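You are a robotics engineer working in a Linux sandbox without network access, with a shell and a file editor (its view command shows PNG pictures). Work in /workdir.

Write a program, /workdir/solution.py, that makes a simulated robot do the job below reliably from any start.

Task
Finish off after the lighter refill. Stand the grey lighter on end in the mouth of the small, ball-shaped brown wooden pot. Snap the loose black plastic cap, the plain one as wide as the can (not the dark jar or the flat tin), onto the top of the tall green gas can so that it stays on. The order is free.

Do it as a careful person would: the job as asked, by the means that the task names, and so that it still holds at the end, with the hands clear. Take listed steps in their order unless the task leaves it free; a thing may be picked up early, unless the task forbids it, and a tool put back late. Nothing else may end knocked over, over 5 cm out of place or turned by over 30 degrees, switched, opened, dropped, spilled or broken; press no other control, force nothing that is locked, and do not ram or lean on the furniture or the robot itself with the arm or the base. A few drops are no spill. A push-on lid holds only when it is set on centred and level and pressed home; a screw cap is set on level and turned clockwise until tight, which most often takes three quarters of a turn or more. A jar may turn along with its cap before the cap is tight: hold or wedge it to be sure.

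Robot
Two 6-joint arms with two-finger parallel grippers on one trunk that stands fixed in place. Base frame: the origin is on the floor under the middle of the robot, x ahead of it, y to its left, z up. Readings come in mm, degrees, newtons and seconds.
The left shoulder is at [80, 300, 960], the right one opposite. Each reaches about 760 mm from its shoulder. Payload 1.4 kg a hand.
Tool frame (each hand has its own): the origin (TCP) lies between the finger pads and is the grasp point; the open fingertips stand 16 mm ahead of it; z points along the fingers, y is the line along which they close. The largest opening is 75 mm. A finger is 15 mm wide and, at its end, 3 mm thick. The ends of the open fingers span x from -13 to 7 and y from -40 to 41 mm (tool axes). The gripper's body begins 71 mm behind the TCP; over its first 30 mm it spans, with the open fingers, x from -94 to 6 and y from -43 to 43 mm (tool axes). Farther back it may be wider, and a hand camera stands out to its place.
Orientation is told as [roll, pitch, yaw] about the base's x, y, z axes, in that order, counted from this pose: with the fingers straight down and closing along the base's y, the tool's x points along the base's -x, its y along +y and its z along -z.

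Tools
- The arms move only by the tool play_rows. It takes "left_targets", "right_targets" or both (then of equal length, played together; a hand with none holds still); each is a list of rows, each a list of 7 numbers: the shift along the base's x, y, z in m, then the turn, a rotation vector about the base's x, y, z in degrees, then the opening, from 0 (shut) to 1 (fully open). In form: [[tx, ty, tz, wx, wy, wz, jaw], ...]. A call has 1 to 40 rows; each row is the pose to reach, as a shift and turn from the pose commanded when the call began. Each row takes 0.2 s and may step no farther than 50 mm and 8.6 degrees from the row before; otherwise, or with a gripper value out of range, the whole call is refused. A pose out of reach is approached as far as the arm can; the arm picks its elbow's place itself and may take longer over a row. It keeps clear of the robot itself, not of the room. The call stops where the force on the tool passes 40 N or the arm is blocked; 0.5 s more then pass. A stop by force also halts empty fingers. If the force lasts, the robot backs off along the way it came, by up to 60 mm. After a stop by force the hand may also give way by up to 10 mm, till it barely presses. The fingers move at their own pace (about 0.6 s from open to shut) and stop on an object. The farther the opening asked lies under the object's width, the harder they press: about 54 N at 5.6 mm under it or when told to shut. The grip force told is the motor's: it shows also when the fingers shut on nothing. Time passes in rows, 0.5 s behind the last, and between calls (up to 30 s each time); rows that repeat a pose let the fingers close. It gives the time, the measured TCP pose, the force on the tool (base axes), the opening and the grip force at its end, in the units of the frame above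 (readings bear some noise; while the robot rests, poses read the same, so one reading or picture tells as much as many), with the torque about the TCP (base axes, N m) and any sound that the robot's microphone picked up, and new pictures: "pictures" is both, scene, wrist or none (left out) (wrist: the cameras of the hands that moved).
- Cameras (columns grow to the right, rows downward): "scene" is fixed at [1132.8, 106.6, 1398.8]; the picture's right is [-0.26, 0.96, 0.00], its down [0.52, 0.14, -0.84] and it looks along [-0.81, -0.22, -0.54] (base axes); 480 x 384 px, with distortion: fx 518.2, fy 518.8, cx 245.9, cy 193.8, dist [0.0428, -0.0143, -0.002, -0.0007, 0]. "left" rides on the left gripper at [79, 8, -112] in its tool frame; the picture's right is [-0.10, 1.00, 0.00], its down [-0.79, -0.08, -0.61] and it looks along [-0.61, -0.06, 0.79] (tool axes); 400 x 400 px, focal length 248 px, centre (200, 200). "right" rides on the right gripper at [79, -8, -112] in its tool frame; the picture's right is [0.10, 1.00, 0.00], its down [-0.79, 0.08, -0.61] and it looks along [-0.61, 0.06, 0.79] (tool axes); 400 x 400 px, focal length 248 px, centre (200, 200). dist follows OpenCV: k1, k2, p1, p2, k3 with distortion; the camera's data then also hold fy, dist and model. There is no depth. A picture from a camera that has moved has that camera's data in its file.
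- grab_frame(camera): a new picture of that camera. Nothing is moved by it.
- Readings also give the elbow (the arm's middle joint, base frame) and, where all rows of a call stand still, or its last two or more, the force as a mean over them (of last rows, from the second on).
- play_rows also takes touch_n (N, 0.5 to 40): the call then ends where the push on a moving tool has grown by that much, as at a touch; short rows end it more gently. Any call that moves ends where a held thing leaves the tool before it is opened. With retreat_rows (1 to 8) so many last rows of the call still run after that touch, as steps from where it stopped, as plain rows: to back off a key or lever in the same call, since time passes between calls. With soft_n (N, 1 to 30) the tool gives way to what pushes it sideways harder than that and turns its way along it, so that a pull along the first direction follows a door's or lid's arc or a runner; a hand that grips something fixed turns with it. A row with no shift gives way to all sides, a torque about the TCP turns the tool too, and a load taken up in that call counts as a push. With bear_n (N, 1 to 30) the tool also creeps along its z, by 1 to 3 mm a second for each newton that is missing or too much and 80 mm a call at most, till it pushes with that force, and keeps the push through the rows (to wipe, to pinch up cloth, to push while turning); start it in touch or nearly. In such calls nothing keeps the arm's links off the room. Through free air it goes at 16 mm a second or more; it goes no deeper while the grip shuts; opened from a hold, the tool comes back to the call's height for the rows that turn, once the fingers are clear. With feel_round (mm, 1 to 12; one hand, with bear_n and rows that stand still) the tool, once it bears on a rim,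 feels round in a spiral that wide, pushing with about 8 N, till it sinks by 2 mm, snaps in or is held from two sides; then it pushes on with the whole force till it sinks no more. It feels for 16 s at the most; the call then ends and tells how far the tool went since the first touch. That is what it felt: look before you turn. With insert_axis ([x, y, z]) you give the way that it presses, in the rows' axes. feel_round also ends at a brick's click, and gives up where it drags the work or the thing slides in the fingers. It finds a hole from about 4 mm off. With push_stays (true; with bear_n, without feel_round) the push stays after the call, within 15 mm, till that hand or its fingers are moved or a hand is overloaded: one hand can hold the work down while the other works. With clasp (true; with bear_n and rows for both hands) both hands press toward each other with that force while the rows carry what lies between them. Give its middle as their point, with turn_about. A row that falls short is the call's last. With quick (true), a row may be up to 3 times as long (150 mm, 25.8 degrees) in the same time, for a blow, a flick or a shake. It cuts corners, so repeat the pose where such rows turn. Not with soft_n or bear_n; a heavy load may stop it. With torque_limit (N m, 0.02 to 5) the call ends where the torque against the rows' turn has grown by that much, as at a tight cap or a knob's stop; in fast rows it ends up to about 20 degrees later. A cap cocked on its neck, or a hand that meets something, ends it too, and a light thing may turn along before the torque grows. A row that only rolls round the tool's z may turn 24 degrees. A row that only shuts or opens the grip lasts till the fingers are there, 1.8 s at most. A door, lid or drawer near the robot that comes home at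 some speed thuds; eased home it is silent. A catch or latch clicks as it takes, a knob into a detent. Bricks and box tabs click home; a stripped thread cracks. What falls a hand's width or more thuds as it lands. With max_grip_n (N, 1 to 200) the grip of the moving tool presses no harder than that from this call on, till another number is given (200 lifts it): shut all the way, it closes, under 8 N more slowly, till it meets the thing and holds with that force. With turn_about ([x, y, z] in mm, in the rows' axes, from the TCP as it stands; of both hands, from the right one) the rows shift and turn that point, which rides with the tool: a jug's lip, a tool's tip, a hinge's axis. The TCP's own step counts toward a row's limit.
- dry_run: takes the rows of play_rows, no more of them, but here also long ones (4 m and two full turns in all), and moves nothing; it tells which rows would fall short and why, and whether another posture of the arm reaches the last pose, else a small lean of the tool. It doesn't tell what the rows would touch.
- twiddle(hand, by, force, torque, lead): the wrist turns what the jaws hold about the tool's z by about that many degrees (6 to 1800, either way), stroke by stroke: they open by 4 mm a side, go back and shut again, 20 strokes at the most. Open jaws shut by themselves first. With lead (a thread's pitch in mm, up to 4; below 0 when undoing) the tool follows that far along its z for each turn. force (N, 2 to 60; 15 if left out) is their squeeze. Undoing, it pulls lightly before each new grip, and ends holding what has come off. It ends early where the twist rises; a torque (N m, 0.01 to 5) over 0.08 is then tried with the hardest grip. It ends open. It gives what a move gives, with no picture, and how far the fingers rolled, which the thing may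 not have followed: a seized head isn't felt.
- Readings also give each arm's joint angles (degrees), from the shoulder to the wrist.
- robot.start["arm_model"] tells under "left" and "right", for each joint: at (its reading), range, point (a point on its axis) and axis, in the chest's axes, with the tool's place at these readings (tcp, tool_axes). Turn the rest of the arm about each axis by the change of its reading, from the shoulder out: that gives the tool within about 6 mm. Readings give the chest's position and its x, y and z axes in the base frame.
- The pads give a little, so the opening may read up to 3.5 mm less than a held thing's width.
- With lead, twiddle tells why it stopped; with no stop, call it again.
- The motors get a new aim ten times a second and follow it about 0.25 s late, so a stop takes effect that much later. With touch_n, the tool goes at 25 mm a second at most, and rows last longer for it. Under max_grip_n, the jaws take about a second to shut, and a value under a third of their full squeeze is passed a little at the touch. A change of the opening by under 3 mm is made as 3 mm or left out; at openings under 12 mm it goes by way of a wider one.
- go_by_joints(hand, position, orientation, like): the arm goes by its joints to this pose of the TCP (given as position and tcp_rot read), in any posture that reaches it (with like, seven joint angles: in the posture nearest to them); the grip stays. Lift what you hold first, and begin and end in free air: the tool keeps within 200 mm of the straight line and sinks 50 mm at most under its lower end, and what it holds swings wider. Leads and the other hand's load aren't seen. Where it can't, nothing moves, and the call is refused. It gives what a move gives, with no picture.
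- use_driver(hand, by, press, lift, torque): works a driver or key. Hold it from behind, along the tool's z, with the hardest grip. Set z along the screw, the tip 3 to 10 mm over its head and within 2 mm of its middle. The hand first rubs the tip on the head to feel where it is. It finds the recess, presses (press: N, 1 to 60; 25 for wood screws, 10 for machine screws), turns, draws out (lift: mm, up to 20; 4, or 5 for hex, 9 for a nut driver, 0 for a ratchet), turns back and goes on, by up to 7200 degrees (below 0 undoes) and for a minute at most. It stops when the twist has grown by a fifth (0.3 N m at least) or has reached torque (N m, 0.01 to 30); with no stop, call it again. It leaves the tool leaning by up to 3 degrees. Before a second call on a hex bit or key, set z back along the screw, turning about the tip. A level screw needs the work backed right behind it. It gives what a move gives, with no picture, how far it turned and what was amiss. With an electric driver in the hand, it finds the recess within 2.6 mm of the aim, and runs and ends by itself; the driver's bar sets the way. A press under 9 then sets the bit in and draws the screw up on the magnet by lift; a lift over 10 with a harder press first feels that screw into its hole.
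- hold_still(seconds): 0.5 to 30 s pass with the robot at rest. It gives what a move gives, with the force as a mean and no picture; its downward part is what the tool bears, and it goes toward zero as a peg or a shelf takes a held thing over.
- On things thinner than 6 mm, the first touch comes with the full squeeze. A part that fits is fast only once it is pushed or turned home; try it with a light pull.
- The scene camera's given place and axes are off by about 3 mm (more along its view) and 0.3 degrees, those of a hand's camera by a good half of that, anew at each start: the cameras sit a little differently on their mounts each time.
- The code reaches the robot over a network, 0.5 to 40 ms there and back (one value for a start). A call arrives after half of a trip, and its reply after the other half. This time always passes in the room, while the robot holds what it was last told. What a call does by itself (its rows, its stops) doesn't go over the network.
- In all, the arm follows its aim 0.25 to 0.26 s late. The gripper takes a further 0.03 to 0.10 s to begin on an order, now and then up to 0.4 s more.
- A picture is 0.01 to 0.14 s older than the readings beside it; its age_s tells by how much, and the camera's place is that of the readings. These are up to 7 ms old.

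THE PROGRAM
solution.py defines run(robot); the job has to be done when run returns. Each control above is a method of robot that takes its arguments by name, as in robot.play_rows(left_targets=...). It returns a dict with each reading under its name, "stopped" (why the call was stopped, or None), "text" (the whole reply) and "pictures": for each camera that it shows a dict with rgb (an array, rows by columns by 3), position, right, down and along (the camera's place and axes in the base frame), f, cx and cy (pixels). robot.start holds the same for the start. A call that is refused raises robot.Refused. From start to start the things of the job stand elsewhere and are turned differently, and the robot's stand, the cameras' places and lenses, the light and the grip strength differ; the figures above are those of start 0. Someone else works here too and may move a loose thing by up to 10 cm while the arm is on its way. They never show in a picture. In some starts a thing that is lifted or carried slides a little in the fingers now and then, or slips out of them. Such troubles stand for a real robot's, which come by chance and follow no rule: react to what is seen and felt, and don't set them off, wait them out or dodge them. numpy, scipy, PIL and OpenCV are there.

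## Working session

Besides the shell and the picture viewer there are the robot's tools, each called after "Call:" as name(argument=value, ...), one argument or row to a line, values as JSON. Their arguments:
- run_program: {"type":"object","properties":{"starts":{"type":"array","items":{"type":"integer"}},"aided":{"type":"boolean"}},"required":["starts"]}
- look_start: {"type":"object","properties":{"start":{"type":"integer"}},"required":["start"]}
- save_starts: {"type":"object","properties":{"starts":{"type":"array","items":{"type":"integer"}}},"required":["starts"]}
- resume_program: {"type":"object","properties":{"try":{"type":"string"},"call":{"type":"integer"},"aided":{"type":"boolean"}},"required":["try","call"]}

Start 0 reads:
t: 0.0
left_position: [397.4, 297.3, 884.3]
left_tcp_rot: [-0.4, -0.1, -0.6]
left_force: [0.5, -0.6, -0.1]
left_wrist_torque: [0.0, -0.01, -0.02]
left_grip_width: 74.9
left_grip_force: 0.0
left_joint angles: [0.3, 26.8, 0.0, 93.3, 59.8, 89.6, -0.3]
left_elbow: [198.9, 299.0, 1196.0]
right_position: [397.4, -297.4, 882.7]
right_tcp_rot: [0.4, -0.1, 0.6]
right_force: [0.2, 0.3, 0.0]
right_wrist_torque: [0.0, 0.01, 0.0]
right_grip_width: 74.9
right_grip_force: 0.1
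right_joint angles: [0.3, 26.9, 0.0, 93.5, 59.5, 89.6, -0.3]
right_elbow: [199.0, -299.2, 1195.2]
chest position: [0.1, -0.1, 960.1]
chest axes: [[1.0, 0.0, 0.0], [0.0, 1.0, 0.0], [0.0, 0.0, 1.0]]
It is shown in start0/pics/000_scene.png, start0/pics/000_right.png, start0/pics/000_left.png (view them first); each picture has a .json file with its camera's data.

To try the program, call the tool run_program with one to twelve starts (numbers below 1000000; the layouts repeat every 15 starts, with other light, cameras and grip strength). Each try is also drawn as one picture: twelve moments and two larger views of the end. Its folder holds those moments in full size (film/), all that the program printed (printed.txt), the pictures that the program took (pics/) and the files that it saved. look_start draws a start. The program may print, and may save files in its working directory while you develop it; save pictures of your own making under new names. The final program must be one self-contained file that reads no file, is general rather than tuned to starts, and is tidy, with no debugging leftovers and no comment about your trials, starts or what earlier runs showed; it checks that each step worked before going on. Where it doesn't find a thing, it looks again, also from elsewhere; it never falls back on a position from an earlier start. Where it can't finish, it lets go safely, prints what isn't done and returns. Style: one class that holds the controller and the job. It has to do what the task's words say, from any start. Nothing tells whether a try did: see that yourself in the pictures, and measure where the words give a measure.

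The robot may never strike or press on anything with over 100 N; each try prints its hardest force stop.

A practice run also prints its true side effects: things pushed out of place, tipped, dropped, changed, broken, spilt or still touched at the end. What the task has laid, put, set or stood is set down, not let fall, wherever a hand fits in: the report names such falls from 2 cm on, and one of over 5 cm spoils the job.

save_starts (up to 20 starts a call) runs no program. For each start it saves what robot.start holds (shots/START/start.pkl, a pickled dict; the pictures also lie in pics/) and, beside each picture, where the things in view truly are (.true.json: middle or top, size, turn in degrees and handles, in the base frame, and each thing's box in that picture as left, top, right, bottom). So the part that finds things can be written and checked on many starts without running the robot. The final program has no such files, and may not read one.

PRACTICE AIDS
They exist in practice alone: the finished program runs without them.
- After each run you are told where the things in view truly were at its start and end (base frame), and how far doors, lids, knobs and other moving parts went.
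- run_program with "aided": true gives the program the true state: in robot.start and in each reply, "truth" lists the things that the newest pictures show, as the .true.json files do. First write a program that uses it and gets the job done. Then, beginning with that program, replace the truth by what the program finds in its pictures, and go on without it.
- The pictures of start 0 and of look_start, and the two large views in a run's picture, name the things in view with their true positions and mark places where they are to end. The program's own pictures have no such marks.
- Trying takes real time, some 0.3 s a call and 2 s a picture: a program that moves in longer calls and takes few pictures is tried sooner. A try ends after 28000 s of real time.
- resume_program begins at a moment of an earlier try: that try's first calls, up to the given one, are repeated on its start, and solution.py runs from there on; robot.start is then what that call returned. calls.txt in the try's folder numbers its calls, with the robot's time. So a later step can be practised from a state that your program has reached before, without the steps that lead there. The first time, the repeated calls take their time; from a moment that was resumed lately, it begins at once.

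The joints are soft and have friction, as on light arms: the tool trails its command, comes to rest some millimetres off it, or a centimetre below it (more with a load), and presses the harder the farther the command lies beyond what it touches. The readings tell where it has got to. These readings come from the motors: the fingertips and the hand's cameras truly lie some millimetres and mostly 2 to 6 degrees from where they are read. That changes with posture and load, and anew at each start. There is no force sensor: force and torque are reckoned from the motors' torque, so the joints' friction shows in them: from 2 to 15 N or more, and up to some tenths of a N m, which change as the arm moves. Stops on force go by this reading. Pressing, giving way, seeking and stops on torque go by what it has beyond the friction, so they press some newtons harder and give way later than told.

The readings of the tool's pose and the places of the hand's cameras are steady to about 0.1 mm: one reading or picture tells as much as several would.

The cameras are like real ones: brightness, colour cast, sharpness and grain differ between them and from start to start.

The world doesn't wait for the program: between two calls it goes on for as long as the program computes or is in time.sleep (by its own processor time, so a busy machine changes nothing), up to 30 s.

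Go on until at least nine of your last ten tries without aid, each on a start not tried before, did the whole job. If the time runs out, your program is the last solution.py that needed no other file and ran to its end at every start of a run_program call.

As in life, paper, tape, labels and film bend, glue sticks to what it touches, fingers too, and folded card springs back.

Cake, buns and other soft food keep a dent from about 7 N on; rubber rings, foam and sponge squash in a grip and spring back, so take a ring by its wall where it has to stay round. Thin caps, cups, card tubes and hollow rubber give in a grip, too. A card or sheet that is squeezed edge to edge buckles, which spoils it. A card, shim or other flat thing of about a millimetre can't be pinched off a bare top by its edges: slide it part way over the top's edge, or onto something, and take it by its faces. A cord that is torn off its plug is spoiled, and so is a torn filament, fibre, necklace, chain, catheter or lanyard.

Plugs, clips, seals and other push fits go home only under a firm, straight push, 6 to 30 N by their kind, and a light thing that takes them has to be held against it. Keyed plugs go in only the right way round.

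```bash
cd /workdir; ls -laR . | head -60; cat start0/pics/*.json; nproc; free -g; python3 -c "import cv2, scipy, numpy; print(cv2.__version__, scipy.__version__, numpy.__version__)"; pip list 2>/dev/null
```

```text
.:
total 16
drwxr-xr-x  4 agent agent 4096 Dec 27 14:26 .
drwxr-xr-x 22 root  root  4096 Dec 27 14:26 ..
drwxr-xr-x  2 agent agent 4096 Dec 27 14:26 pics
drwxr-xr-x  3 agent agent 4096 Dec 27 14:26 start0

./pics:
total 8
drwxr-xr-x 2 agent agent 4096 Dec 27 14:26 .
drwxr-xr-x 4 agent agent 4096 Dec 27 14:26 ..

./start0:
total 12
drwxr-xr-x 3 agent agent 4096 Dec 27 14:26 .
drwxr-xr-x 4 agent agent 4096 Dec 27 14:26 ..
drwxr-xr-x 2 agent agent 4096 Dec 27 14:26 pics

./start0/pics:
total 748
drwxr-xr-x 2 agent agent   4096 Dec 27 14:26 .
drwxr-xr-x 3 agent agent   4096 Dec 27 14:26 ..
-rw-r--r-- 1 agent agent    197 Jan  1  1970 000_left.json
-rw-r--r-- 1 agent agent 261298 Jan  1  1970 000_left.png
-rw-r--r-- 1 agent agent    194 Jan  1  1970 000_right.json
-rw-r--r-- 1 agent agent 218140 Jan  1  1970 000_right.png
-rw-r--r-- 1 agent agent    276 Jan  1  1970 000_scene.json
-rw-r--r-- 1 agent agent 258600 Jan  1  1970 000_scene.png
{"position": [317.2, 305.8, 996.5], "right": [0.1072, 0.9942, -0.0067], "down": [0.7847, -0.0805, 0.6147], "along": [0.6106, -0.0711, -0.7888], "f": 248.5, "cx": 200.0, "cy": 200.0, "age_s": 0.027}{"position": [317.6, -306.3, 993.9], "right": [-0.1083, 0.994, 0.0069], "down": [0.7848, 0.0813, 0.6145], "along": [0.6103, 0.0719, -0.7889], "f": 248.5, "cx": 200.0, "cy": 200.0, "age_s": 0.04}{"position": [1132.8, 106.6, 1398.8], "right": [-0.2644, 0.9644, 0.0], "down": [0.5205, 0.1427, -0.8419], "along": [-0.8119, -0.2226, -0.5397], "f": 518.2, "cx": 245.9, "cy": 193.8, "fy": 518.8, "dist": [0.0428, -0.0143, -0.002, -0.0007, 0], "model":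 "radial", "age_s": 0.028}2
               total        used        free      shared  buff/cache   available
Mem:               3           0           3           0           0           3
Swap:              0           0           0
4.12.0 1.16.1 2.3.5
```

View /workdir/start0/pics/000_scene.png

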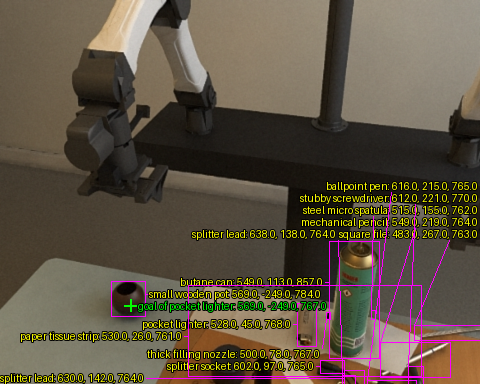

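View /workdir/start0/pics/000_right.png

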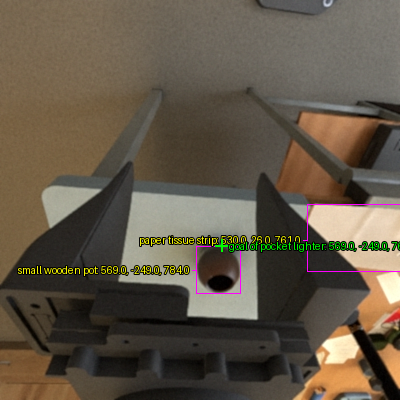

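View /workdir/start0/pics/000_left.png

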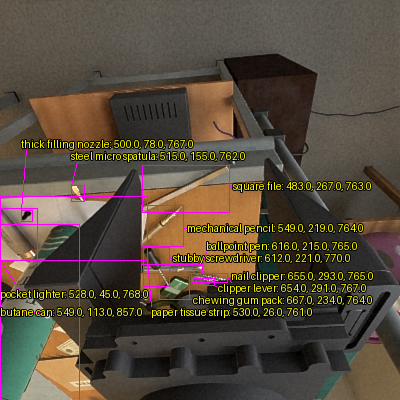

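Call:
save_starts(
  starts=[0,1,2,3,4,5,6,7,8,9,10,11,12,13,14],
)

```text
shots/0: start.pkl, pics/000_scene.true.json, pics/000_right.true.json, pics/000_left.true.json
shots/1: start.pkl, pics/000_scene.true.json, pics/000_right.true.json, pics/000_left.true.json
shots/2: start.pkl, pics/000_scene.true.json, pics/000_right.true.json, pics/000_left.true.json
shots/3: start.pkl, pics/000_scene.true.json, pics/000_right.true.json, pics/000_left.true.json
shots/4: start.pkl, pics/000_scene.true.json, pics/000_right.true.json, pics/000_left.true.json
shots/5: start.pkl, pics/000_scene.true.json, pics/000_right.true.json, pics/000_left.true.json
shots/6: start.pkl, pics/000_scene.true.json, pics/000_right.true.json, pics/000_left.true.json
shots/7: start.pkl, pics/000_scene.true.json, pics/000_right.true.json, pics/000_left.true.json
shots/8: start.pkl, pics/000_scene.true.json, pics/000_right.true.json, pics/000_left.true.json
shots/9: start.pkl, pics/000_scene.true.json, pics/000_right.true.json, pics/000_left.true.json
shots/10: start.pkl, pics/000_scene.true.json, pics/000_right.true.json, pics/000_left.true.json
shots/11: start.pkl, pics/000_scene.true.json, pics/000_right.true.json, pics/000_left.true.json
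shots/12: start.pkl, pics/000_scene.true.json, pics/000_right.true.json, pics/000_left.true.json
shots/13: start.pkl, pics/000_scene.true.json, pics/000_right.true.json, pics/000_left.true.json
shots/14: start.pkl, pics/000_scene.true.json, pics/000_right.true.json, pics/000_left.true.json
```

Call:
look_start(
  start=1,
)

```text
t: 0.0
left_position: [396.8, 297.1, 884.8]
left_tcp_rot: [-0.4, 0.0, -0.5]
left_force: [-0.8, 0.2, -0.4]
left_wrist_torque: [-0.01, -0.01, -0.02]
left_grip_width: 75.0
left_grip_force: 0.0
left_joint angles: [0.3, 26.7, 0.0, 93.3, 60.0, 89.6, -0.2]
left_elbow: [199.0, 298.9, 1196.1]
right_position: [397.6, -297.2, 884.3]
right_tcp_rot: [0.4, -0.1, 0.5]
right_force: [-0.4, 0.1, 0.5]
right_wrist_torque: [-0.01, 0.03, 0.02]
right_grip_width: 75.0
right_grip_force: 0.1
right_joint angles: [0.3, 26.8, 0.0, 93.3, 59.8, 89.6, -0.2]
right_elbow: [198.8, -298.8, 1195.8]
chest position: [-0.1, -0.0, 959.9]
chest axes: [[1.0, 0.0, 0.0], [0.0, 1.0, 0.0], [0.0, 0.0, 1.0]]
pictures: runs/002_start1/pics/000_scene.png, runs/002_start1/pics/000_right.png, runs/002_start1/pics/000_left.png
```

```bash
cd /workdir; ls shots/0 shots/0/pics; for c in scene left right; do echo $c; cat shots/0/pics/000_$c.true.json; echo; done; python3 -c "
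import pickle
d=pickle.load(open('shots/0/start.pkl','rb'))
for k,v in d.items():
    if k=='pictures':
        for c,p in v.items(): print(c,{a:(b if a!='rgb' else b.shape) for a,b in p.items()})
    else: print(k,repr(v))
"
```

```text
shots/0:
pics
start.pkl

shots/0/pics:
000_left.json
000_left.png
000_left.true.json
000_right.json
000_right.png
000_right.true.json
000_scene.json
000_scene.png
000_scene.true.json
scene
{"time_s": 0.0, "things": [{"name": "pocket lighter", "centre": [528.0, 45.0, 768.0], "size": [25.0, 14.0, 81.0], "yaw": -85.0, "tilt": 90, "foot_top_z": [760.0, 775.0], "box": [297, 303, 316, 346]}, {"name": "small wooden pot", "centre": [569.0, -249.0, 784.0], "size": [56.0, 55.0, 48.0], "yaw": 132.0, "tilt": 0, "foot_top_z": [760.0, 808.0], "box": [111, 281, 145, 316]}, {"name": "butane can", "centre": [549.0, 113.0, 857.0], "size": [53.0, 53.0, 192.0], "yaw": -75.0, "tilt": 0, "foot_top_z": [761.0, 953.0], "box": [329, 241, 379, 358]}, {"name": "square file", "centre": [483.0, 267.0, 763.0], "size": [125.0, 6.0, 5.0], "yaw": -65.0, "tilt": 0, "foot_top_z": [760.0, 765.0], "box": [414, 325, 485, 340]}, {"name": "mechanical pencil", "centre": [549.0, 219.0, 764.0], "size": [136.0, 10.0, 9.0], "yaw": -48.0, "tilt": 23, "foot_top_z": [758.0, 770.0], "box": [380, 342, 450, 377]}, {"name": "steel micro spatula", "centre": [515.0, 155.0, 762.0], "size": [100.0, 6.0, 4.0], "yaw": 6.0, "tilt": 0, "foot_top_z": [760.0, 764.0], "box": [371, 310, 375, 319]}, {"name": "stubby screwdriver", "centre": [612.0, 221.0, 770.0], "size": [80.0, 16.0, 16.0], "yaw": 14.0, "tilt": 5, "foot_top_z": [759.0, 781.0], "box": [408, 366, 423, 392]}, {"name": "ballpoint pen", "centre": [616.0, 215.0, 765.0], "size": [135.0, 11.0, 11.0], "yaw": -94.0, "tilt": 1, "foot_top_z": [759.0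, 772.0], "box": [367, 380, 416, 391]}, {"name": "thick filling nozzle", "centre": [500.0, 78.0, 767.0], "size": [8.0, 8.0, 13.0], "yaw": 0.0, "tilt": 0, "foot_top_z": [761.0, 773.0], "box": [326, 312, 330, 319]}, {"name": "clipper lever", "centre": [654.0, 291.0, 767.0], "moves": "turns", "axis": [0.0, 0.0, 1.0], "pivot": [648.0, 273.0, 767.0], "now": -0.0, "shut_open": [0.0, 360.0]}, {"name": "nail clipper", "centre": [655.0, 293.0, 765.0], "size": [58.0, 15.0, 10.0], "yaw": -109.0, "tilt": 0, "foot_top_z": [760.0, 769.0]}, {"name": "chewing gum pack", "centre": [667.0, 234.0, 764.0], "size": [50.0, 26.0, 9.0], "yaw": -39.0, "tilt": 0, "foot_top_z": [760.0, 769.0]}, {"name": "splitter lead", "centre": [630.0, 142.0, 764.0], "corners": [[663.0, 165.0, 765.0], [604.0, 116.0, 765.0], [604.0, 113.0, 765.0], [663.0, 165.0, 765.0]], "top_z": 766.0, "box": [344, 370, 364, 391]}, {"name": "splitter socket", "centre": [602.0, 97.0, 765.0], "size": [36.0, 10.0, 10.0], "yaw": 82.0, "tilt": 0, "foot_top_z": [760.0, 770.0], "box": [320, 360, 344, 373]}, {"name": "splitter lead", "centre": [638.0, 138.0, 764.0], "corners": [[665.0, 162.0, 765.0], [615.0, 114.0, 765.0], [616.0, 111.0, 765.0], [665.0, 162.0, 765.0]], "top_z": 766.0, "box": [342, 375, 355, 391]}, {"name": "paper tissue strip", "centre": [530.0, 26.0, 761.0], "corners": [[509.0, 225.0, 766.0], [477.0, -143.0, 760.0], [573.0, -143.0, 760.0], [595.0, 195.0, 771.0]], "top_z": 771.0, "own_corners": [[477.0, -143.0, 760.0], [573.0, -143.0, 760.0], [595.0, 195.0, 771.0], [491.0, 179.0, 763.0]], "lies_open": 1.0, "box": [188, 285, 421, 376]}]}
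left
{"time_s": 0.0, "things": [{"name": "pocket lighter", "centre": [528.0, 45.0, 768.0], "size": [25.0, 14.0, 81.0], "yaw": -85.0, "tilt": 90, "foot_top_z": [760.0, 775.0], "box": [0, 208, 37, 260]}, {"name": "small wooden pot", "centre": [569.0, -249.0, 784.0], "size": [56.0, 55.0, 48.0], "yaw": 132.0, "tilt": 0, "foot_top_z": [760.0, 808.0]}, {"name": "butane can", "centre": [549.0, 113.0, 857.0], "size": [53.0, 53.0, 192.0], "yaw": -75.0, "tilt": 0, "foot_top_z": [761.0, 953.0], "box": [0, 224, 79, 400]}, {"name": "square file", "centre": [483.0, 267.0, 763.0], "size": [125.0, 6.0, 5.0], "yaw": -65.0, "tilt": 0, "foot_top_z": [760.0, 765.0], "box": [142, 165, 229, 212]}, {"name": "mechanical pencil", "centre": [549.0, 219.0, 764.0], "size": [136.0, 10.0, 9.0], "yaw": -48.0, "tilt": 23, "foot_top_z": [758.0, 770.0], "box": [141, 205, 183, 246]}, {"name": "steel micro spatula", "centre": [515.0, 155.0, 762.0], "size": [100.0, 6.0, 4.0], "yaw": 6.0, "tilt": 0, "foot_top_z": [760.0, 764.0], "box": [71, 185, 84, 201]}, {"name": "stubby screwdriver", "centre": [612.0, 221.0, 770.0], "size": [80.0, 16.0, 16.0], "yaw": 14.0, "tilt": 5, "foot_top_z": [759.0, 781.0], "box": [143, 247, 169, 286]}, {"name": "ballpoint pen", "centre": [616.0, 215.0, 765.0], "size": [135.0, 11.0, 11.0], "yaw": -94.0, "tilt": 1, "foot_top_z": [759.0, 772.0], "box": [141, 264, 202, 273]}, {"name": "thick filling nozzle", "centre": [500.0, 78.0, 767.0], "size": [8.0, 8.0, 13.0], "yaw": 0.0, "tilt": 0, "foot_top_z": [761.0, 773.0], "box": [21, 210, 32, 221]}, {"name": "clipper lever", "centre": [654.0, 291.0, 767.0], "moves": "turns", "axis": [0.0, 0.0, 1.0], "pivot": [648.0, 273.0, 767.0], "now": -0.0, "shut_open": [0.0, 360.0], "box": [193, 278, 214, 285]}, {"name": "nail clipper", "centre": [655.0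, 293.0, 765.0], "size": [58.0, 15.0, 10.0], "yaw": -109.0, "tilt": 0, "foot_top_z": [760.0, 769.0], "box": [191, 273, 227, 282]}, {"name": "chewing gum pack", "centre": [667.0, 234.0, 764.0], "size": [50.0, 26.0, 9.0], "yaw": -39.0, "tilt": 0, "foot_top_z": [760.0, 769.0], "box": [159, 275, 189, 299]}, {"name": "splitter lead", "centre": [630.0, 142.0, 764.0], "corners": [[663.0, 165.0, 765.0], [604.0, 116.0, 765.0], [604.0, 113.0, 765.0], [663.0, 165.0, 765.0]], "top_z": 766.0}, {"name": "splitter socket", "centre": [602.0, 97.0, 765.0], "size": [36.0, 10.0, 10.0], "yaw": 82.0, "tilt": 0, "foot_top_z": [760.0, 770.0]}, {"name": "splitter lead", "centre": [638.0, 138.0, 764.0], "corners": [[665.0, 162.0, 765.0], [615.0, 114.0, 765.0], [616.0, 111.0, 765.0], [665.0, 162.0, 765.0]], "top_z": 766.0}, {"name": "paper tissue strip", "centre": [530.0, 26.0, 761.0], "corners": [[509.0, 225.0, 766.0], [477.0, -143.0, 760.0], [573.0, -143.0, 760.0], [595.0, 195.0, 771.0]], "top_z": 771.0, "own_corners": [[477.0, -143.0, 760.0], [573.0, -143.0, 760.0], [595.0, 195.0, 771.0], [491.0, 179.0, 763.0]], "lies_open": 1.0, "box": [0, 196, 147, 260]}]}
right
{"time_s": 0.0, "things": [{"name": "pocket lighter", "centre": [528.0, 45.0, 768.0], "size": [25.0, 14.0, 81.0], "yaw": -85.0, "tilt": 90, "foot_top_z": [760.0, 775.0]}, {"name": "small wooden pot", "centre": [569.0, -249.0, 784.0], "size": [56.0, 55.0, 48.0], "yaw": 132.0, "tilt": 0, "foot_top_z": [760.0, 808.0], "box": [196, 246, 240, 293]}, {"name": "butane can", "centre": [549.0, 113.0, 857.0], "size": [53.0, 53.0, 192.0], "yaw": -75.0, "tilt": 0, "foot_top_z": [761.0, 953.0]}, {"name": "square file", "centre": [483.0, 267.0, 763.0], "size": [125.0, 6.0, 5.0], "yaw": -65.0, "tilt": 0, "foot_top_z": [760.0, 765.0]}, {"name": "mechanical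 pencil", "centre": [549.0, 219.0, 764.0], "size": [136.0, 10.0, 9.0], "yaw": -48.0, "tilt": 23, "foot_top_z": [758.0, 770.0]}, {"name": "steel micro spatula", "centre": [515.0, 155.0, 762.0], "size": [100.0, 6.0, 4.0], "yaw": 6.0, "tilt": 0, "foot_top_z": [760.0, 764.0]}, {"name": "stubby screwdriver", "centre": [612.0, 221.0, 770.0], "size": [80.0, 16.0, 16.0], "yaw": 14.0, "tilt": 5, "foot_top_z": [759.0, 781.0]}, {"name": "ballpoint pen", "centre": [616.0, 215.0, 765.0], "size": [135.0, 11.0, 11.0], "yaw": -94.0, "tilt": 1, "foot_top_z": [759.0, 772.0]}, {"name": "thick filling nozzle", "centre": [500.0, 78.0, 767.0], "size": [8.0, 8.0, 13.0], "yaw": 0.0, "tilt": 0, "foot_top_z": [761.0, 773.0]}, {"name": "clipper lever", "centre": [654.0, 291.0, 767.0], "moves": "turns", "axis": [0.0, 0.0, 1.0], "pivot": [648.0, 273.0, 767.0], "now": -0.0, "shut_open": [0.0, 360.0]}, {"name": "nail clipper", "centre": [655.0, 293.0, 765.0], "size": [58.0, 15.0, 10.0], "yaw": -109.0, "tilt": 0, "foot_top_z": [760.0, 769.0]}, {"name": "chewing gum pack", "centre": [667.0, 234.0, 764.0], "size": [50.0, 26.0, 9.0], "yaw": -39.0, "tilt": 0, "foot_top_z": [760.0, 769.0]}, {"name": "splitter lead", "centre": [630.0, 142.0, 764.0], "corners": [[663.0, 165.0, 765.0], [604.0, 116.0, 765.0], [604.0, 113.0, 765.0], [663.0, 165.0, 765.0]], "top_z": 766.0}, {"name": "splitter socket", "centre": [602.0, 97.0, 765.0], "size": [36.0, 10.0, 10.0], "yaw": 82.0, "tilt": 0, "foot_top_z": [760.0, 770.0]}, {"name": "splitter lead", "centre": [638.0, 138.0, 764.0], "corners": [[665.0, 162.0, 765.0], [615.0, 114.0, 765.0], [616.0, 111.0, 765.0], [665.0, 162.0, 765.0]], "top_z": 766.0}, {"name": "paper tissue strip", "centre": [530.0, 26.0, 761.0], "corners": [[509.0, 225.0, 766.0], [477.0, -143.0, 760.0], [573.0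, -143.0, 760.0], [595.0, 195.0, 771.0]], "top_z": 771.0, "own_corners": [[477.0, -143.0, 760.0], [573.0, -143.0, 760.0], [595.0, 195.0, 771.0], [491.0, 179.0, 763.0]], "lies_open": 1.0, "box": [307, 204, 400, 271]}]}
stopped None
text 't: 0.0\nleft_position: [397.4, 297.3, 884.3]\nleft_tcp_rot: [-0.4, -0.1, -0.6]\nleft_force: [0.5, -0.6, -0.1]\nleft_wrist_torque: [0.0, -0.01, -0.02]\nleft_grip_width: 74.9\nleft_grip_force: 0.0\nleft_joint angles: [0.3, 26.8, 0.0, 93.3, 59.8, 89.6, -0.3]\nleft_elbow: [198.9, 299.0, 1196.0]\nright_position: [397.4, -297.4, 882.7]\nright_tcp_rot: [0.4, -0.1, 0.6]\nright_force: [0.2, 0.3, 0.0]\nright_wrist_torque: [0.0, 0.01, 0.0]\nright_grip_width: 74.9\nright_grip_force: 0.1\nright_joint angles: [0.3, 26.9, 0.0, 93.5, 59.5, 89.6, -0.3]\nright_elbow: [199.0, -299.2, 1195.2]\nchest position: [0.1, -0.1, 960.1]\nchest axes: [[1.0, 0.0, 0.0], [0.0, 1.0, 0.0], [0.0, 0.0, 1.0]]'
t 0.0
left_position [397.4, 297.3, 884.3]
left_tcp_rot [-0.4, -0.1, -0.6]
left_force [0.5, -0.6, -0.1]
left_wrist_torque [0.0, -0.01, -0.02]
left_grip_width 74.9
left_grip_force 0.0
left_joint angles [0.3, 26.8, 0.0, 93.3, 59.8, 89.6, -0.3]
left_elbow [198.9, 299.0, 1196.0]
right_position [397.4, -297.4, 882.7]
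right_tcp_rot [0.4, -0.1, 0.6]
right_force [0.2, 0.3, 0.0]
right_wrist_torque [0.0, 0.01, 0.0]
right_grip_width 74.9
right_grip_force 0.1
right_joint angles [0.3, 26.9, 0.0, 93.5, 59.5, 89.6, -0.3]
right_elbow [199.0, -299.2, 1195.2]
chest position [0.1, -0.1, 960.1]
chest axes [[1.0, 0.0, 0.0], [0.0, 1.0, 0.0], [0.0, 0.0, 1.0]]
scene {'position': array([1132.8,  106.6, 1398.8]), 'right': array([-0.2644,  0.9644,  0.    ]), 'down': array([ 0.5205,  0.1427, -0.8419]), 'along': array([-0.8119, -0.2226, -0.5397]), 'f': 518.2, 'cx': 245.9, 'cy': 193.8, 'fy': 518.8, 'dist': array([ 0.0428, -0.0143, -0.002 , -0.0007,  0.    ]), 'model': 'radial', 'age_s': 0.028, 'rgb': (384, 480, 3)}
right {'position': array([ 317.6, -306.3,  993.9]), 'right': array([-0.1083,  0.994 ,  0.0069]), 'down': array([0.7848, 0.0813, 0.6145]), 'along': array([ 0.6103,  0.0719, -0.7889]), 'f': 248.5, 'cx': 200.0, 'cy': 200.0, 'age_s': 0.04, 'rgb': (400, 400, 3)}
left {'position': array([317.2, 305.8, 996.5]), 'right': array([ 0.1072,  0.9942, -0.0067]), 'down': array([ 0.7847, -0.0805,  0.6147]), 'along': array([ 0.6106, -0.0711, -0.7888]), 'f': 248.5, 'cx': 200.0, 'cy': 200.0, 'age_s': 0.027, 'rgb': (400, 400, 3)}
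arm_model {'left': {'at': [0.28, 26.77, 0.0, 93.35, 59.76, 89.57, -0.3], 'range': [[-148.0, 173.0], [-88.0, 118.0], [0.0, 0.0], [2.0, 175.0], [-88.0, 88.0], [2.0, 178.0], [-118.0, 118.0]], 'point': [[60.0, 300.0, -40.9], [80.0, 299.9, 0.0], [80.0, 299.9, 0.0], [198.9, 299.3, 235.7], [440.9, 298.1, 164.7], [480.6, 297.9, 90.7], [441.2, 297.9, 55.4]], 'axis': [[0.0, 0.0, -1.0], [0.0049, 1.0, 0.0], [0.0, 0.0, 0.0], [0.0049, 1.0, 0.0], [0.0049, 1.0, 0.0], [1.0, -0.0049, 0.0021], [-0.0021, 0.0076, 1.0]], 'slides': [False, False, False, False, False, False, False], 'tcp': [397.4, 297.3, -75.7], 'tool_axes': [[-0.9999, 0.0102, -0.0022], [0.0102, 0.9999, -0.0075], [0.0021, -0.0076, -1.0]]}, 'right': {'at': [0.31, 26.91, 0.0, 93.5, 59.47, 89.63, -0.29], 'range': [[-148.0, 173.0], [-88.0, 118.0], [0.0, 0.0], [2.0, 175.0], [-88.0, 88.0], [2.0, 178.0], [-118.0, 118.0]], 'point': [[60.0, -300.0, -40.9], [80.0, -299.9, 0.0], [80.0, -299.9, 0.0], [199.5, -299.2, 235.4], [441.1, -297.9, 163.1], [480.8, -297.7, 89.2], [441.4, -297.7, 53.8]], 'axis': [[0.0, 0.0, 1.0], [-0.0054, 1.0, 0.0], [0.0, 0.0, 0.0], [-0.0054, 1.0, 0.0], [-0.0054, 1.0, 0.0], [-1.0, -0.0054, -0.002], [0.002, 0.0066, -1.0]], 'slides': [False, False, False, False, False, False, False], 'tcp': [397.6, -297.3, -77.3], 'tool_axes': [[-0.9999, -0.0105, -0.002], [-0.0105, 0.9999, 0.0065], [0.002, 0.0066, -1.0]]}}
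```

```bash
cd /workdir; mkdir -p v; python3 -c "
from PIL import Image, ImageDraw
for c,(w,h) in (('scene',(480,384)),('left',(400,400)),('right',(400,400))):
  for k in range(2):
    im=Image.new('RGB',(w*4,h*2))
    for i in range(8):
        s=k*8+i
        if s>14: break
        a=Image.open(f'shots/{s}/pics/000_{c}.png'); ImageDraw.Draw(a).text((5,5),str(s),fill='yellow')
        im.paste(a,(i%4*w,i//4*h))
    im.save(f'v/{c}{k}.png')
"
```

```text
(no output)
```

View /workdir/v/scene0.png

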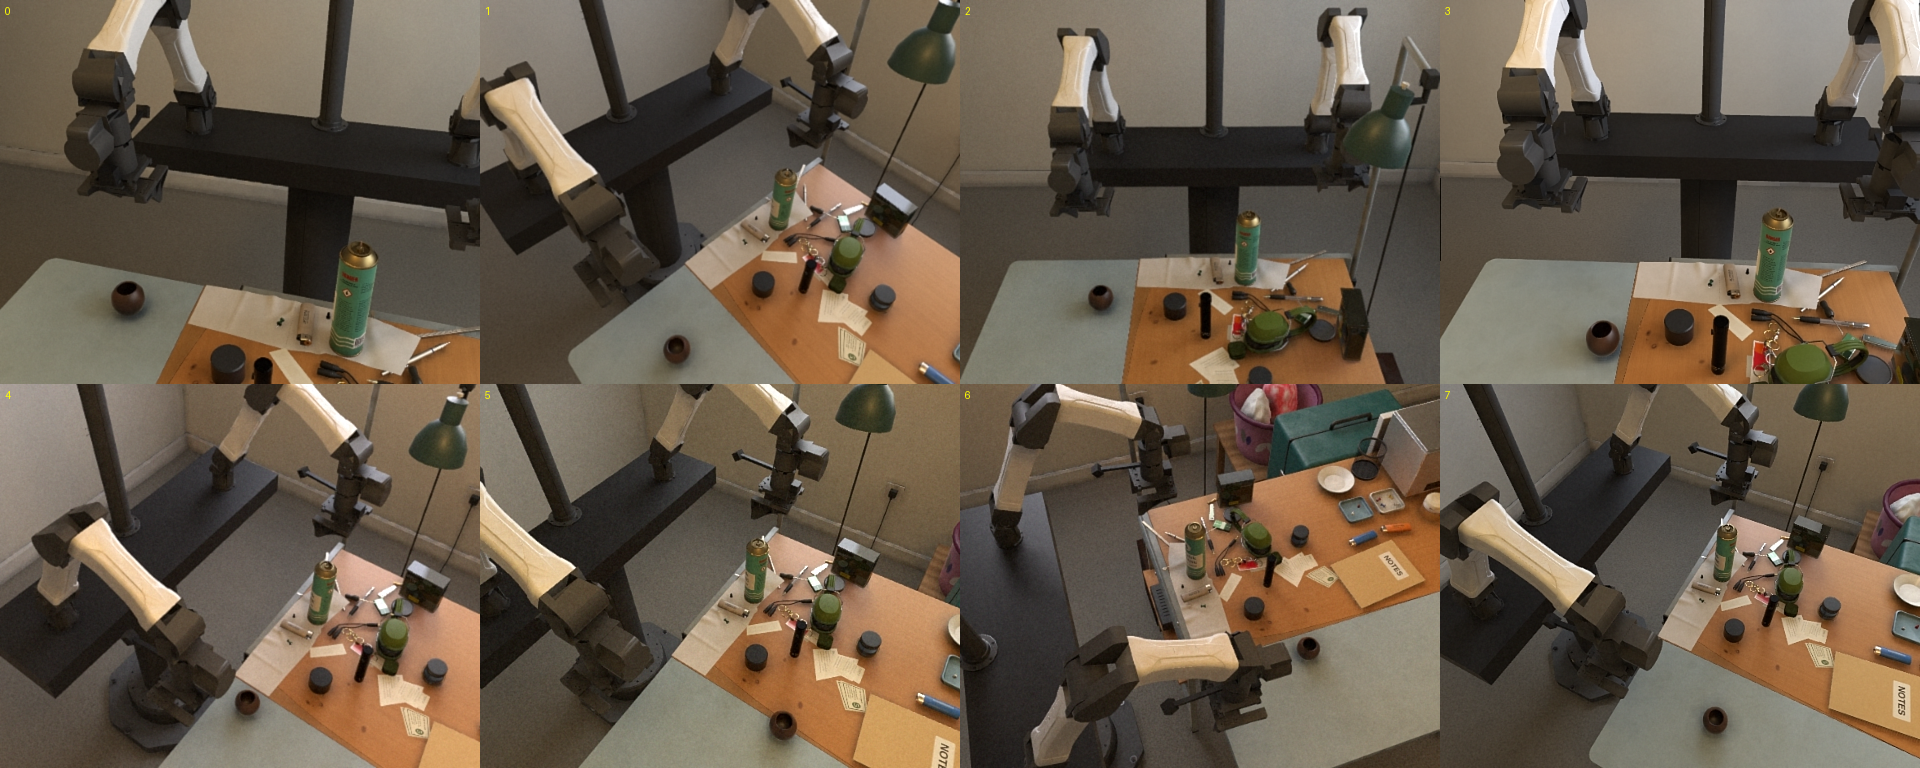

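View /workdir/v/scene1.png

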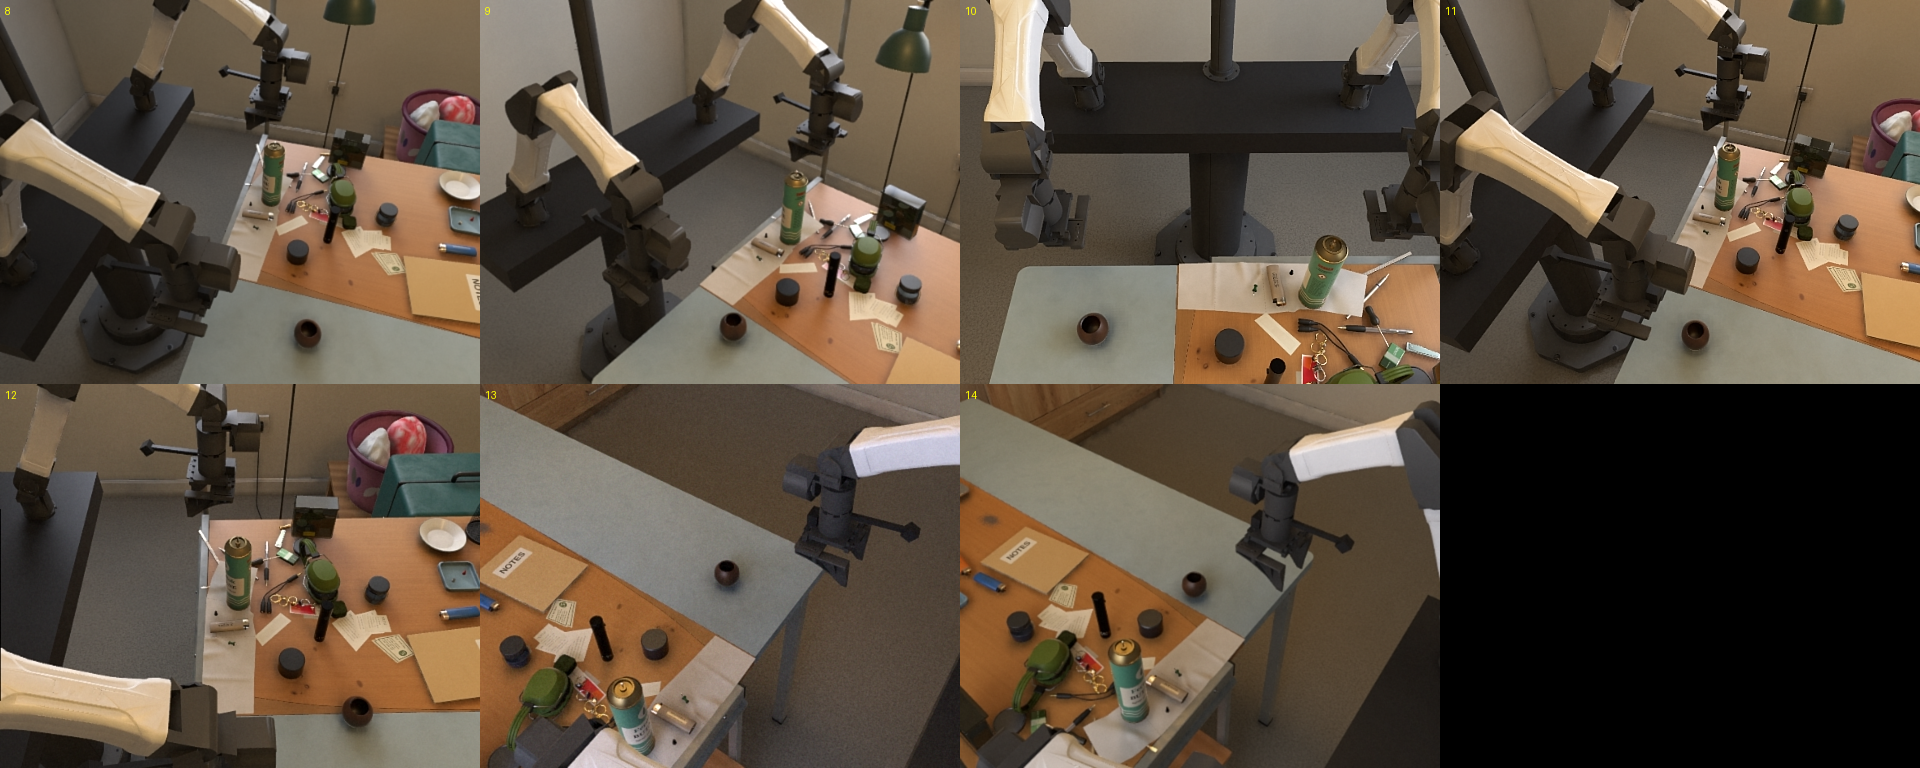

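```bash
cd /workdir; python3 -c "
import json,collections
T=collections.defaultdict(dict)
for s in range(15):
  for c in ('scene','left','right'):
    for t in json.load(open(f'shots/{s}/pics/000_{c}.true.json'))['things']:
        T[t['name']][s]=t
for n in T:
    ss=sorted(T[n])
    if any(k in n for k in ('lighter','pot','can','cap')):
        print(n)
        for s in ss:
            t=T[n][s]; print('  ',s,t.get('centre'),t.get('size'),t.get('yaw'),t.get('tilt'),t.get('foot_top_z'))
    else:
        t=T[n][ss[0]]; print(n,len(ss),ss[0],t.get('centre'),t.get('size'),t.get('yaw'),t.get('tilt'),t.get('foot_top_z'))
for s in range(15): print(s,open(f'shots/{s}/pics/000_scene.json').read())
"
```

```text
pocket lighter
   0 [528.0, 45.0, 768.0] [25.0, 14.0, 81.0] -85.0 90 [760.0, 775.0]
   1 [478.0, 45.0, 768.0] [25.0, 14.0, 81.0] -85.0 90 [760.0, 775.0]
   2 [478.0, -5.0, 768.0] [25.0, 14.0, 81.0] -85.0 90 [760.0, 775.0]
   3 [478.0, 45.0, 768.0] [25.0, 14.0, 81.0] -85.0 90 [760.0, 775.0]
   4 [478.0, 45.0, 768.0] [25.0, 14.0, 81.0] -85.0 90 [760.0, 775.0]
   5 [478.0, 45.0, 768.0] [25.0, 14.0, 81.0] -85.0 90 [760.0, 775.0]
   6 [478.0, 45.0, 768.0] [25.0, 14.0, 81.0] -85.0 90 [760.0, 775.0]
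   7 [478.0, 45.0, 768.0] [25.0, 14.0, 81.0] -85.0 90 [760.0, 775.0]
   8 [478.0, 45.0, 768.0] [25.0, 14.0, 81.0] -85.0 90 [760.0, 775.0]
   9 [478.0, 45.0, 768.0] [25.0, 14.0, 81.0] -85.0 90 [760.0, 775.0]
   10 [478.0, 95.0, 768.0] [25.0, 14.0, 81.0] -85.0 90 [760.0, 775.0]
   11 [478.0, 45.0, 768.0] [25.0, 14.0, 81.0] -85.0 90 [760.0, 775.0]
   12 [478.0, 45.0, 768.0] [25.0, 14.0, 81.0] -85.0 90 [760.0, 775.0]
   13 [528.0, 95.0, 768.0] [25.0, 14.0, 81.0] -85.0 90 [760.0, 775.0]
   14 [478.0, -5.0, 768.0] [25.0, 14.0, 81.0] -85.0 90 [760.0, 775.0]
small wooden pot
   0 [569.0, -249.0, 784.0] [56.0, 55.0, 48.0] 132.0 0 [760.0, 808.0]
   1 [586.0, -285.0, 784.0] [56.0, 55.0, 48.0] -130.0 0 [760.0, 808.0]
   2 [581.0, -265.0, 784.0] [56.0, 55.0, 48.0] 71.0 0 [760.0, 808.0]
   3 [635.0, -175.0, 784.0] [56.0, 55.0, 48.0] -178.0 0 [760.0, 808.0]
   4 [501.0, -195.0, 784.0] [56.0, 55.0, 48.0] -97.0 0 [760.0, 808.0]
   5 [723.0, -156.0, 784.0] [56.0, 55.0, 48.0] -59.0 0 [760.0, 808.0]
   6 [681.0, -198.0, 784.0] [56.0, 55.0, 48.0] 80.0 0 [760.0, 808.0]
   7 [647.0, -277.0, 784.0] [56.0, 55.0, 48.0] -46.0 0 [760.0, 808.0]
   8 [653.0, -243.0, 784.0] [56.0, 55.0, 48.0] -151.0 0 [760.0, 808.0]
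   9 [572.0, -202.0, 784.0] [56.0, 55.0, 48.0] -33.0 0 [760.0, 808.0]
   10 [570.0, -241.0, 784.0] [56.0, 55.0, 48.0] -122.0 0 [760.0, 808.0]
   11 [546.0, -257.0, 784.0] [56.0, 55.0, 48.0] 24.0 0 [760.0, 808.0]
   12 [710.0, -154.0, 784.0] [56.0, 55.0, 48.0] 13.0 0 [760.0, 808.0]
   13 [636.0, -224.0, 784.0] [56.0, 55.0, 48.0] 173.0 0 [760.0, 808.0]
   14 [590.0, -236.0, 784.0] [56.0, 55.0, 48.0] -103.0 0 [760.0, 808.0]
butane can
   0 [549.0, 113.0, 857.0] [53.0, 53.0, 192.0] -75.0 0 [761.0, 953.0]
   1 [499.0, 113.0, 857.0] [53.0, 53.0, 192.0] -75.0 0 [761.0, 953.0]
   2 [499.0, 63.0, 857.0] [53.0, 53.0, 192.0] -75.0 0 [761.0, 953.0]
   3 [499.0, 113.0, 857.0] [53.0, 53.0, 192.0] -75.0 0 [761.0, 953.0]
   4 [499.0, 113.0, 857.0] [53.0, 53.0, 192.0] -75.0 0 [761.0, 953.0]
   5 [499.0, 113.0, 857.0] [53.0, 53.0, 192.0] -75.0 0 [761.0, 953.0]
   6 [499.0, 113.0, 857.0] [53.0, 53.0, 192.0] -75.0 0 [761.0, 953.0]
   7 [499.0, 113.0, 857.0] [53.0, 53.0, 192.0] -75.0 0 [761.0, 953.0]
   8 [499.0, 113.0, 857.0] [53.0, 53.0, 192.0] -75.0 0 [761.0, 953.0]
   9 [499.0, 113.0, 857.0] [53.0, 53.0, 192.0] -75.0 0 [761.0, 953.0]
   10 [499.0, 163.0, 857.0] [53.0, 53.0, 192.0] -75.0 0 [761.0, 953.0]
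   11 [499.0, 113.0, 857.0] [53.0, 53.0, 192.0] -75.0 0 [761.0, 953.0]
   12 [499.0, 113.0, 857.0] [53.0, 53.0, 192.0] -75.0 0 [761.0, 953.0]
   13 [549.0, 163.0, 857.0] [53.0, 53.0, 192.0] -75.0 0 [761.0, 953.0]
   14 [499.0, 63.0, 857.0] [53.0, 53.0, 192.0] -75.0 0 [761.0, 953.0]
square file 15 0 [483.0, 267.0, 763.0] [125.0, 6.0, 5.0] -65.0 0 [760.0, 765.0]
mechanical pencil 15 0 [549.0, 219.0, 764.0] [136.0, 10.0, 9.0] -48.0 23 [758.0, 770.0]
steel micro spatula 15 0 [515.0, 155.0, 762.0] [100.0, 6.0, 4.0] 6.0 0 [760.0, 764.0]
stubby screwdriver 15 0 [612.0, 221.0, 770.0] [80.0, 16.0, 16.0] 14.0 5 [759.0, 781.0]
ballpoint pen 15 0 [616.0, 215.0, 765.0] [135.0, 11.0, 11.0] -94.0 1 [759.0, 772.0]
thick filling nozzle 14 0 [500.0, 78.0, 767.0] [8.0, 8.0, 13.0] 0.0 0 [761.0, 773.0]
clipper lever 15 0 [654.0, 291.0, 767.0] None None None None
nail clipper 15 0 [655.0, 293.0, 765.0] [58.0, 15.0, 10.0] -109.0 0 [760.0, 769.0]
chewing gum pack 15 0 [667.0, 234.0, 764.0] [50.0, 26.0, 9.0] -39.0 0 [760.0, 769.0]
splitter lead 13 0 [638.0, 138.0, 764.0] None None None None
splitter socket 11 0 [602.0, 97.0, 765.0] [36.0, 10.0, 10.0] 82.0 0 [760.0, 770.0]
paper tissue strip 4 0 [530.0, 26.0, 761.0] None None None None
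brass spacer 12 1 [618.0, 331.0, 764.0] [27.0, 8.0, 9.0] 16.0 30 [758.0, 770.0]
push pin 2 2 [488.0, -47.0, 765.0] [9.0, 9.0, 22.0] 76.0 91 [759.0, 771.0]
can cap
   2 [600.0, -100.0, 778.0] [54.0, 54.0, 36.0] 0.0 0 [760.0, 796.0]
   14 [600.0, -100.0, 778.0] [54.0, 54.0, 36.0] 0.0 0 [760.0, 796.0]
smoked box lid 2 6 [682.0, 311.0, 863.0] None None None None
thin gold ring 1 13 [633.0, 168.0, 762.0] [27.0, 22.0, 6.0] 19.0 5 [757.0, 767.0]
wrapped plaster 1 14 [569.0, -10.0, 760.0] None None None None
0 {"position": [1132.8, 106.6, 1398.8], "right": [-0.2644, 0.9644, 0.0], "down": [0.5205, 0.1427, -0.8419], "along": [-0.8119, -0.2226, -0.5397], "f": 518.2, "cx": 245.9, "cy": 193.8, "fy": 518.8, "dist": [0.0428, -0.0143, -0.002, -0.0007, 0], "model": "radial", "age_s": 0.028}
1 {"position": [850.2, -382.4, 1592.4], "right": [0.6682, 0.744, 0.0], "down": [0.574, -0.5156, -0.6362], "along": [-0.4733, 0.4251, -0.7715], "f": 383.7, "cx": 245.9, "cy": 193.8, "fy": 384.1, "dist": [0.0428, -0.0143, -0.002, -0.0007, 0], "model": "radial", "age_s": 0.021}
2 {"position": [1383.4, -42.4, 1647.0], "right": [0.0132, 0.9999, 0.0], "down": [0.5818, -0.0077, -0.8133], "along": [-0.8132, 0.0107, -0.5819], "f": 518.2, "cx": 245.9, "cy": 193.8, "fy": 518.8, "dist": [0.0428, -0.0143, -0.002, -0.0007, 0], "model": "radial", "age_s": 0.018}
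3 {"position": [1088.1, -15.5, 1407.5], "right": [-0.0462, 0.9989, 0.0], "down": [0.5828, 0.027, -0.8122], "along": [-0.8113, -0.0375, -0.5834], "f": 441.4, "cx": 245.9, "cy": 193.8, "fy": 441.9, "dist": [0.0428, -0.0143, -0.002, -0.0007, 0], "model": "radial", "age_s": 0.099}
4 {"position": [811.1, -638.4, 1809.2], "right": [0.8118, 0.5839, 0.0], "down": [0.437, -0.6075, -0.6633], "along": [-0.3873, 0.5384, -0.7484], "f": 518.2, "cx": 245.9, "cy": 193.8, "fy": 518.8, "dist": [0.0428, -0.0143, -0.002, -0.0007, 0], "model": "radial", "age_s": 0.084}
5 {"position": [789.9, -457.9, 1559.3], "right": [0.8332, 0.553, 0.0], "down": [0.4158, -0.6264, -0.6593], "along": [-0.3646, 0.5494, -0.7519], "f": 389.7, "cx": 245.9, "cy": 193.8, "fy": 390.1, "dist": [0.0428, -0.0143, -0.002, -0.0007, 0], "model": "radial", "age_s": 0.046}
6 {"position": [277.3, -628.1, 1922.6], "right": [0.9474, -0.32, 0.0], "down": [-0.2686, -0.7954, -0.5433], "along": [0.1738, 0.5147, -0.8396], "f": 518.2, "cx": 245.9, "cy": 193.8, "fy": 518.8, "dist": [0.0428, -0.0143, -0.002, -0.0007, 0], "model": "radial", "age_s": 0.036}
7 {"position": [692.3, -510.6, 1611.1], "right": [0.8934, 0.4494, 0.0], "down": [0.3593, -0.7144, -0.6005], "along": [-0.2698, 0.5365, -0.7996], "f": 366.4, "cx": 245.9, "cy": 193.8, "fy": 366.8, "dist": [0.0428, -0.0143, -0.002, -0.0007, 0], "model": "radial", "age_s": 0.034}
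8 {"position": [613.4, -573.8, 1546.2], "right": [0.9652, 0.2614, 0.0], "down": [0.1934, -0.7142, -0.6727], "along": [-0.1758, 0.6493, -0.7399], "f": 381.9, "cx": 245.9, "cy": 193.8, "fy": 382.3, "dist": [0.0428, -0.0143, -0.002, -0.0007, 0], "model": "radial", "age_s": 0.044}
9 {"position": [980.0, -722.0, 1631.9], "right": [0.7708, 0.637, 0.0], "down": [0.387, -0.4683, -0.7943], "along": [-0.506, 0.6123, -0.6075], "f": 518.2, "cx": 245.9, "cy": 193.8, "fy": 518.8, "dist": [0.0428, -0.0143, -0.002, -0.0007, 0], "model": "radial", "age_s": 0.058}
10 {"position": [897.1, -39.8, 1622.2], "right": [0.0047, 1.0, 0.0], "down": [0.8006, -0.0037, -0.5992], "along": [-0.5992, 0.0028, -0.8006], "f": 483.9, "cx": 245.9, "cy": 193.8, "fy": 484.5, "dist": [0.0428, -0.0143, -0.002, -0.0007, 0], "model": "radial", "age_s": 0.021}
11 {"position": [638.1, -551.6, 1528.3], "right": [0.9392, 0.3433, 0.0], "down": [0.2514, -0.6879, -0.6809], "along": [-0.2337, 0.6395, -0.7324], "f": 384.3, "cx": 245.9, "cy": 193.8, "fy": 384.7, "dist": [0.0428, -0.0143, -0.002, -0.0007, 0], "model": "radial", "age_s": 0.103}
12 {"position": [492.7, -480.1, 1607.8], "right": [0.9996, -0.0282, 0.0], "down": [-0.0222, -0.7873, -0.6162], "along": [0.0174, 0.6159, -0.7876], "f": 470.2, "cx": 245.9, "cy": 193.8, "fy": 470.7, "dist": [0.0428, -0.0143, -0.002, -0.0007, 0], "model": "radial", "age_s": 0.105}
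13 {"position": [212.2, 381.7, 1624.6], "right": [-0.8183, -0.5747, 0.0], "down": [-0.4363, 0.6212, -0.6509], "along": [0.3741, -0.5327, -0.7591], "f": 518.2, "cx": 245.9, "cy": 193.8, "fy": 518.8, "dist": [0.0428, -0.0143, -0.002, -0.0007, 0], "model": "radial", "age_s": 0.092}
14 {"position": [103.4, 384.2, 1611.3], "right": [-0.8002, -0.5997, 0.0], "down": [-0.4261, 0.5686, -0.7036], "along": [0.422, -0.5631, -0.7105], "f": 518.2, "cx": 245.9, "cy": 193.8, "fy": 518.8, "dist": [0.0428, -0.0143, -0.002, -0.0007, 0], "model": "radial", "age_s": 0.079}
```

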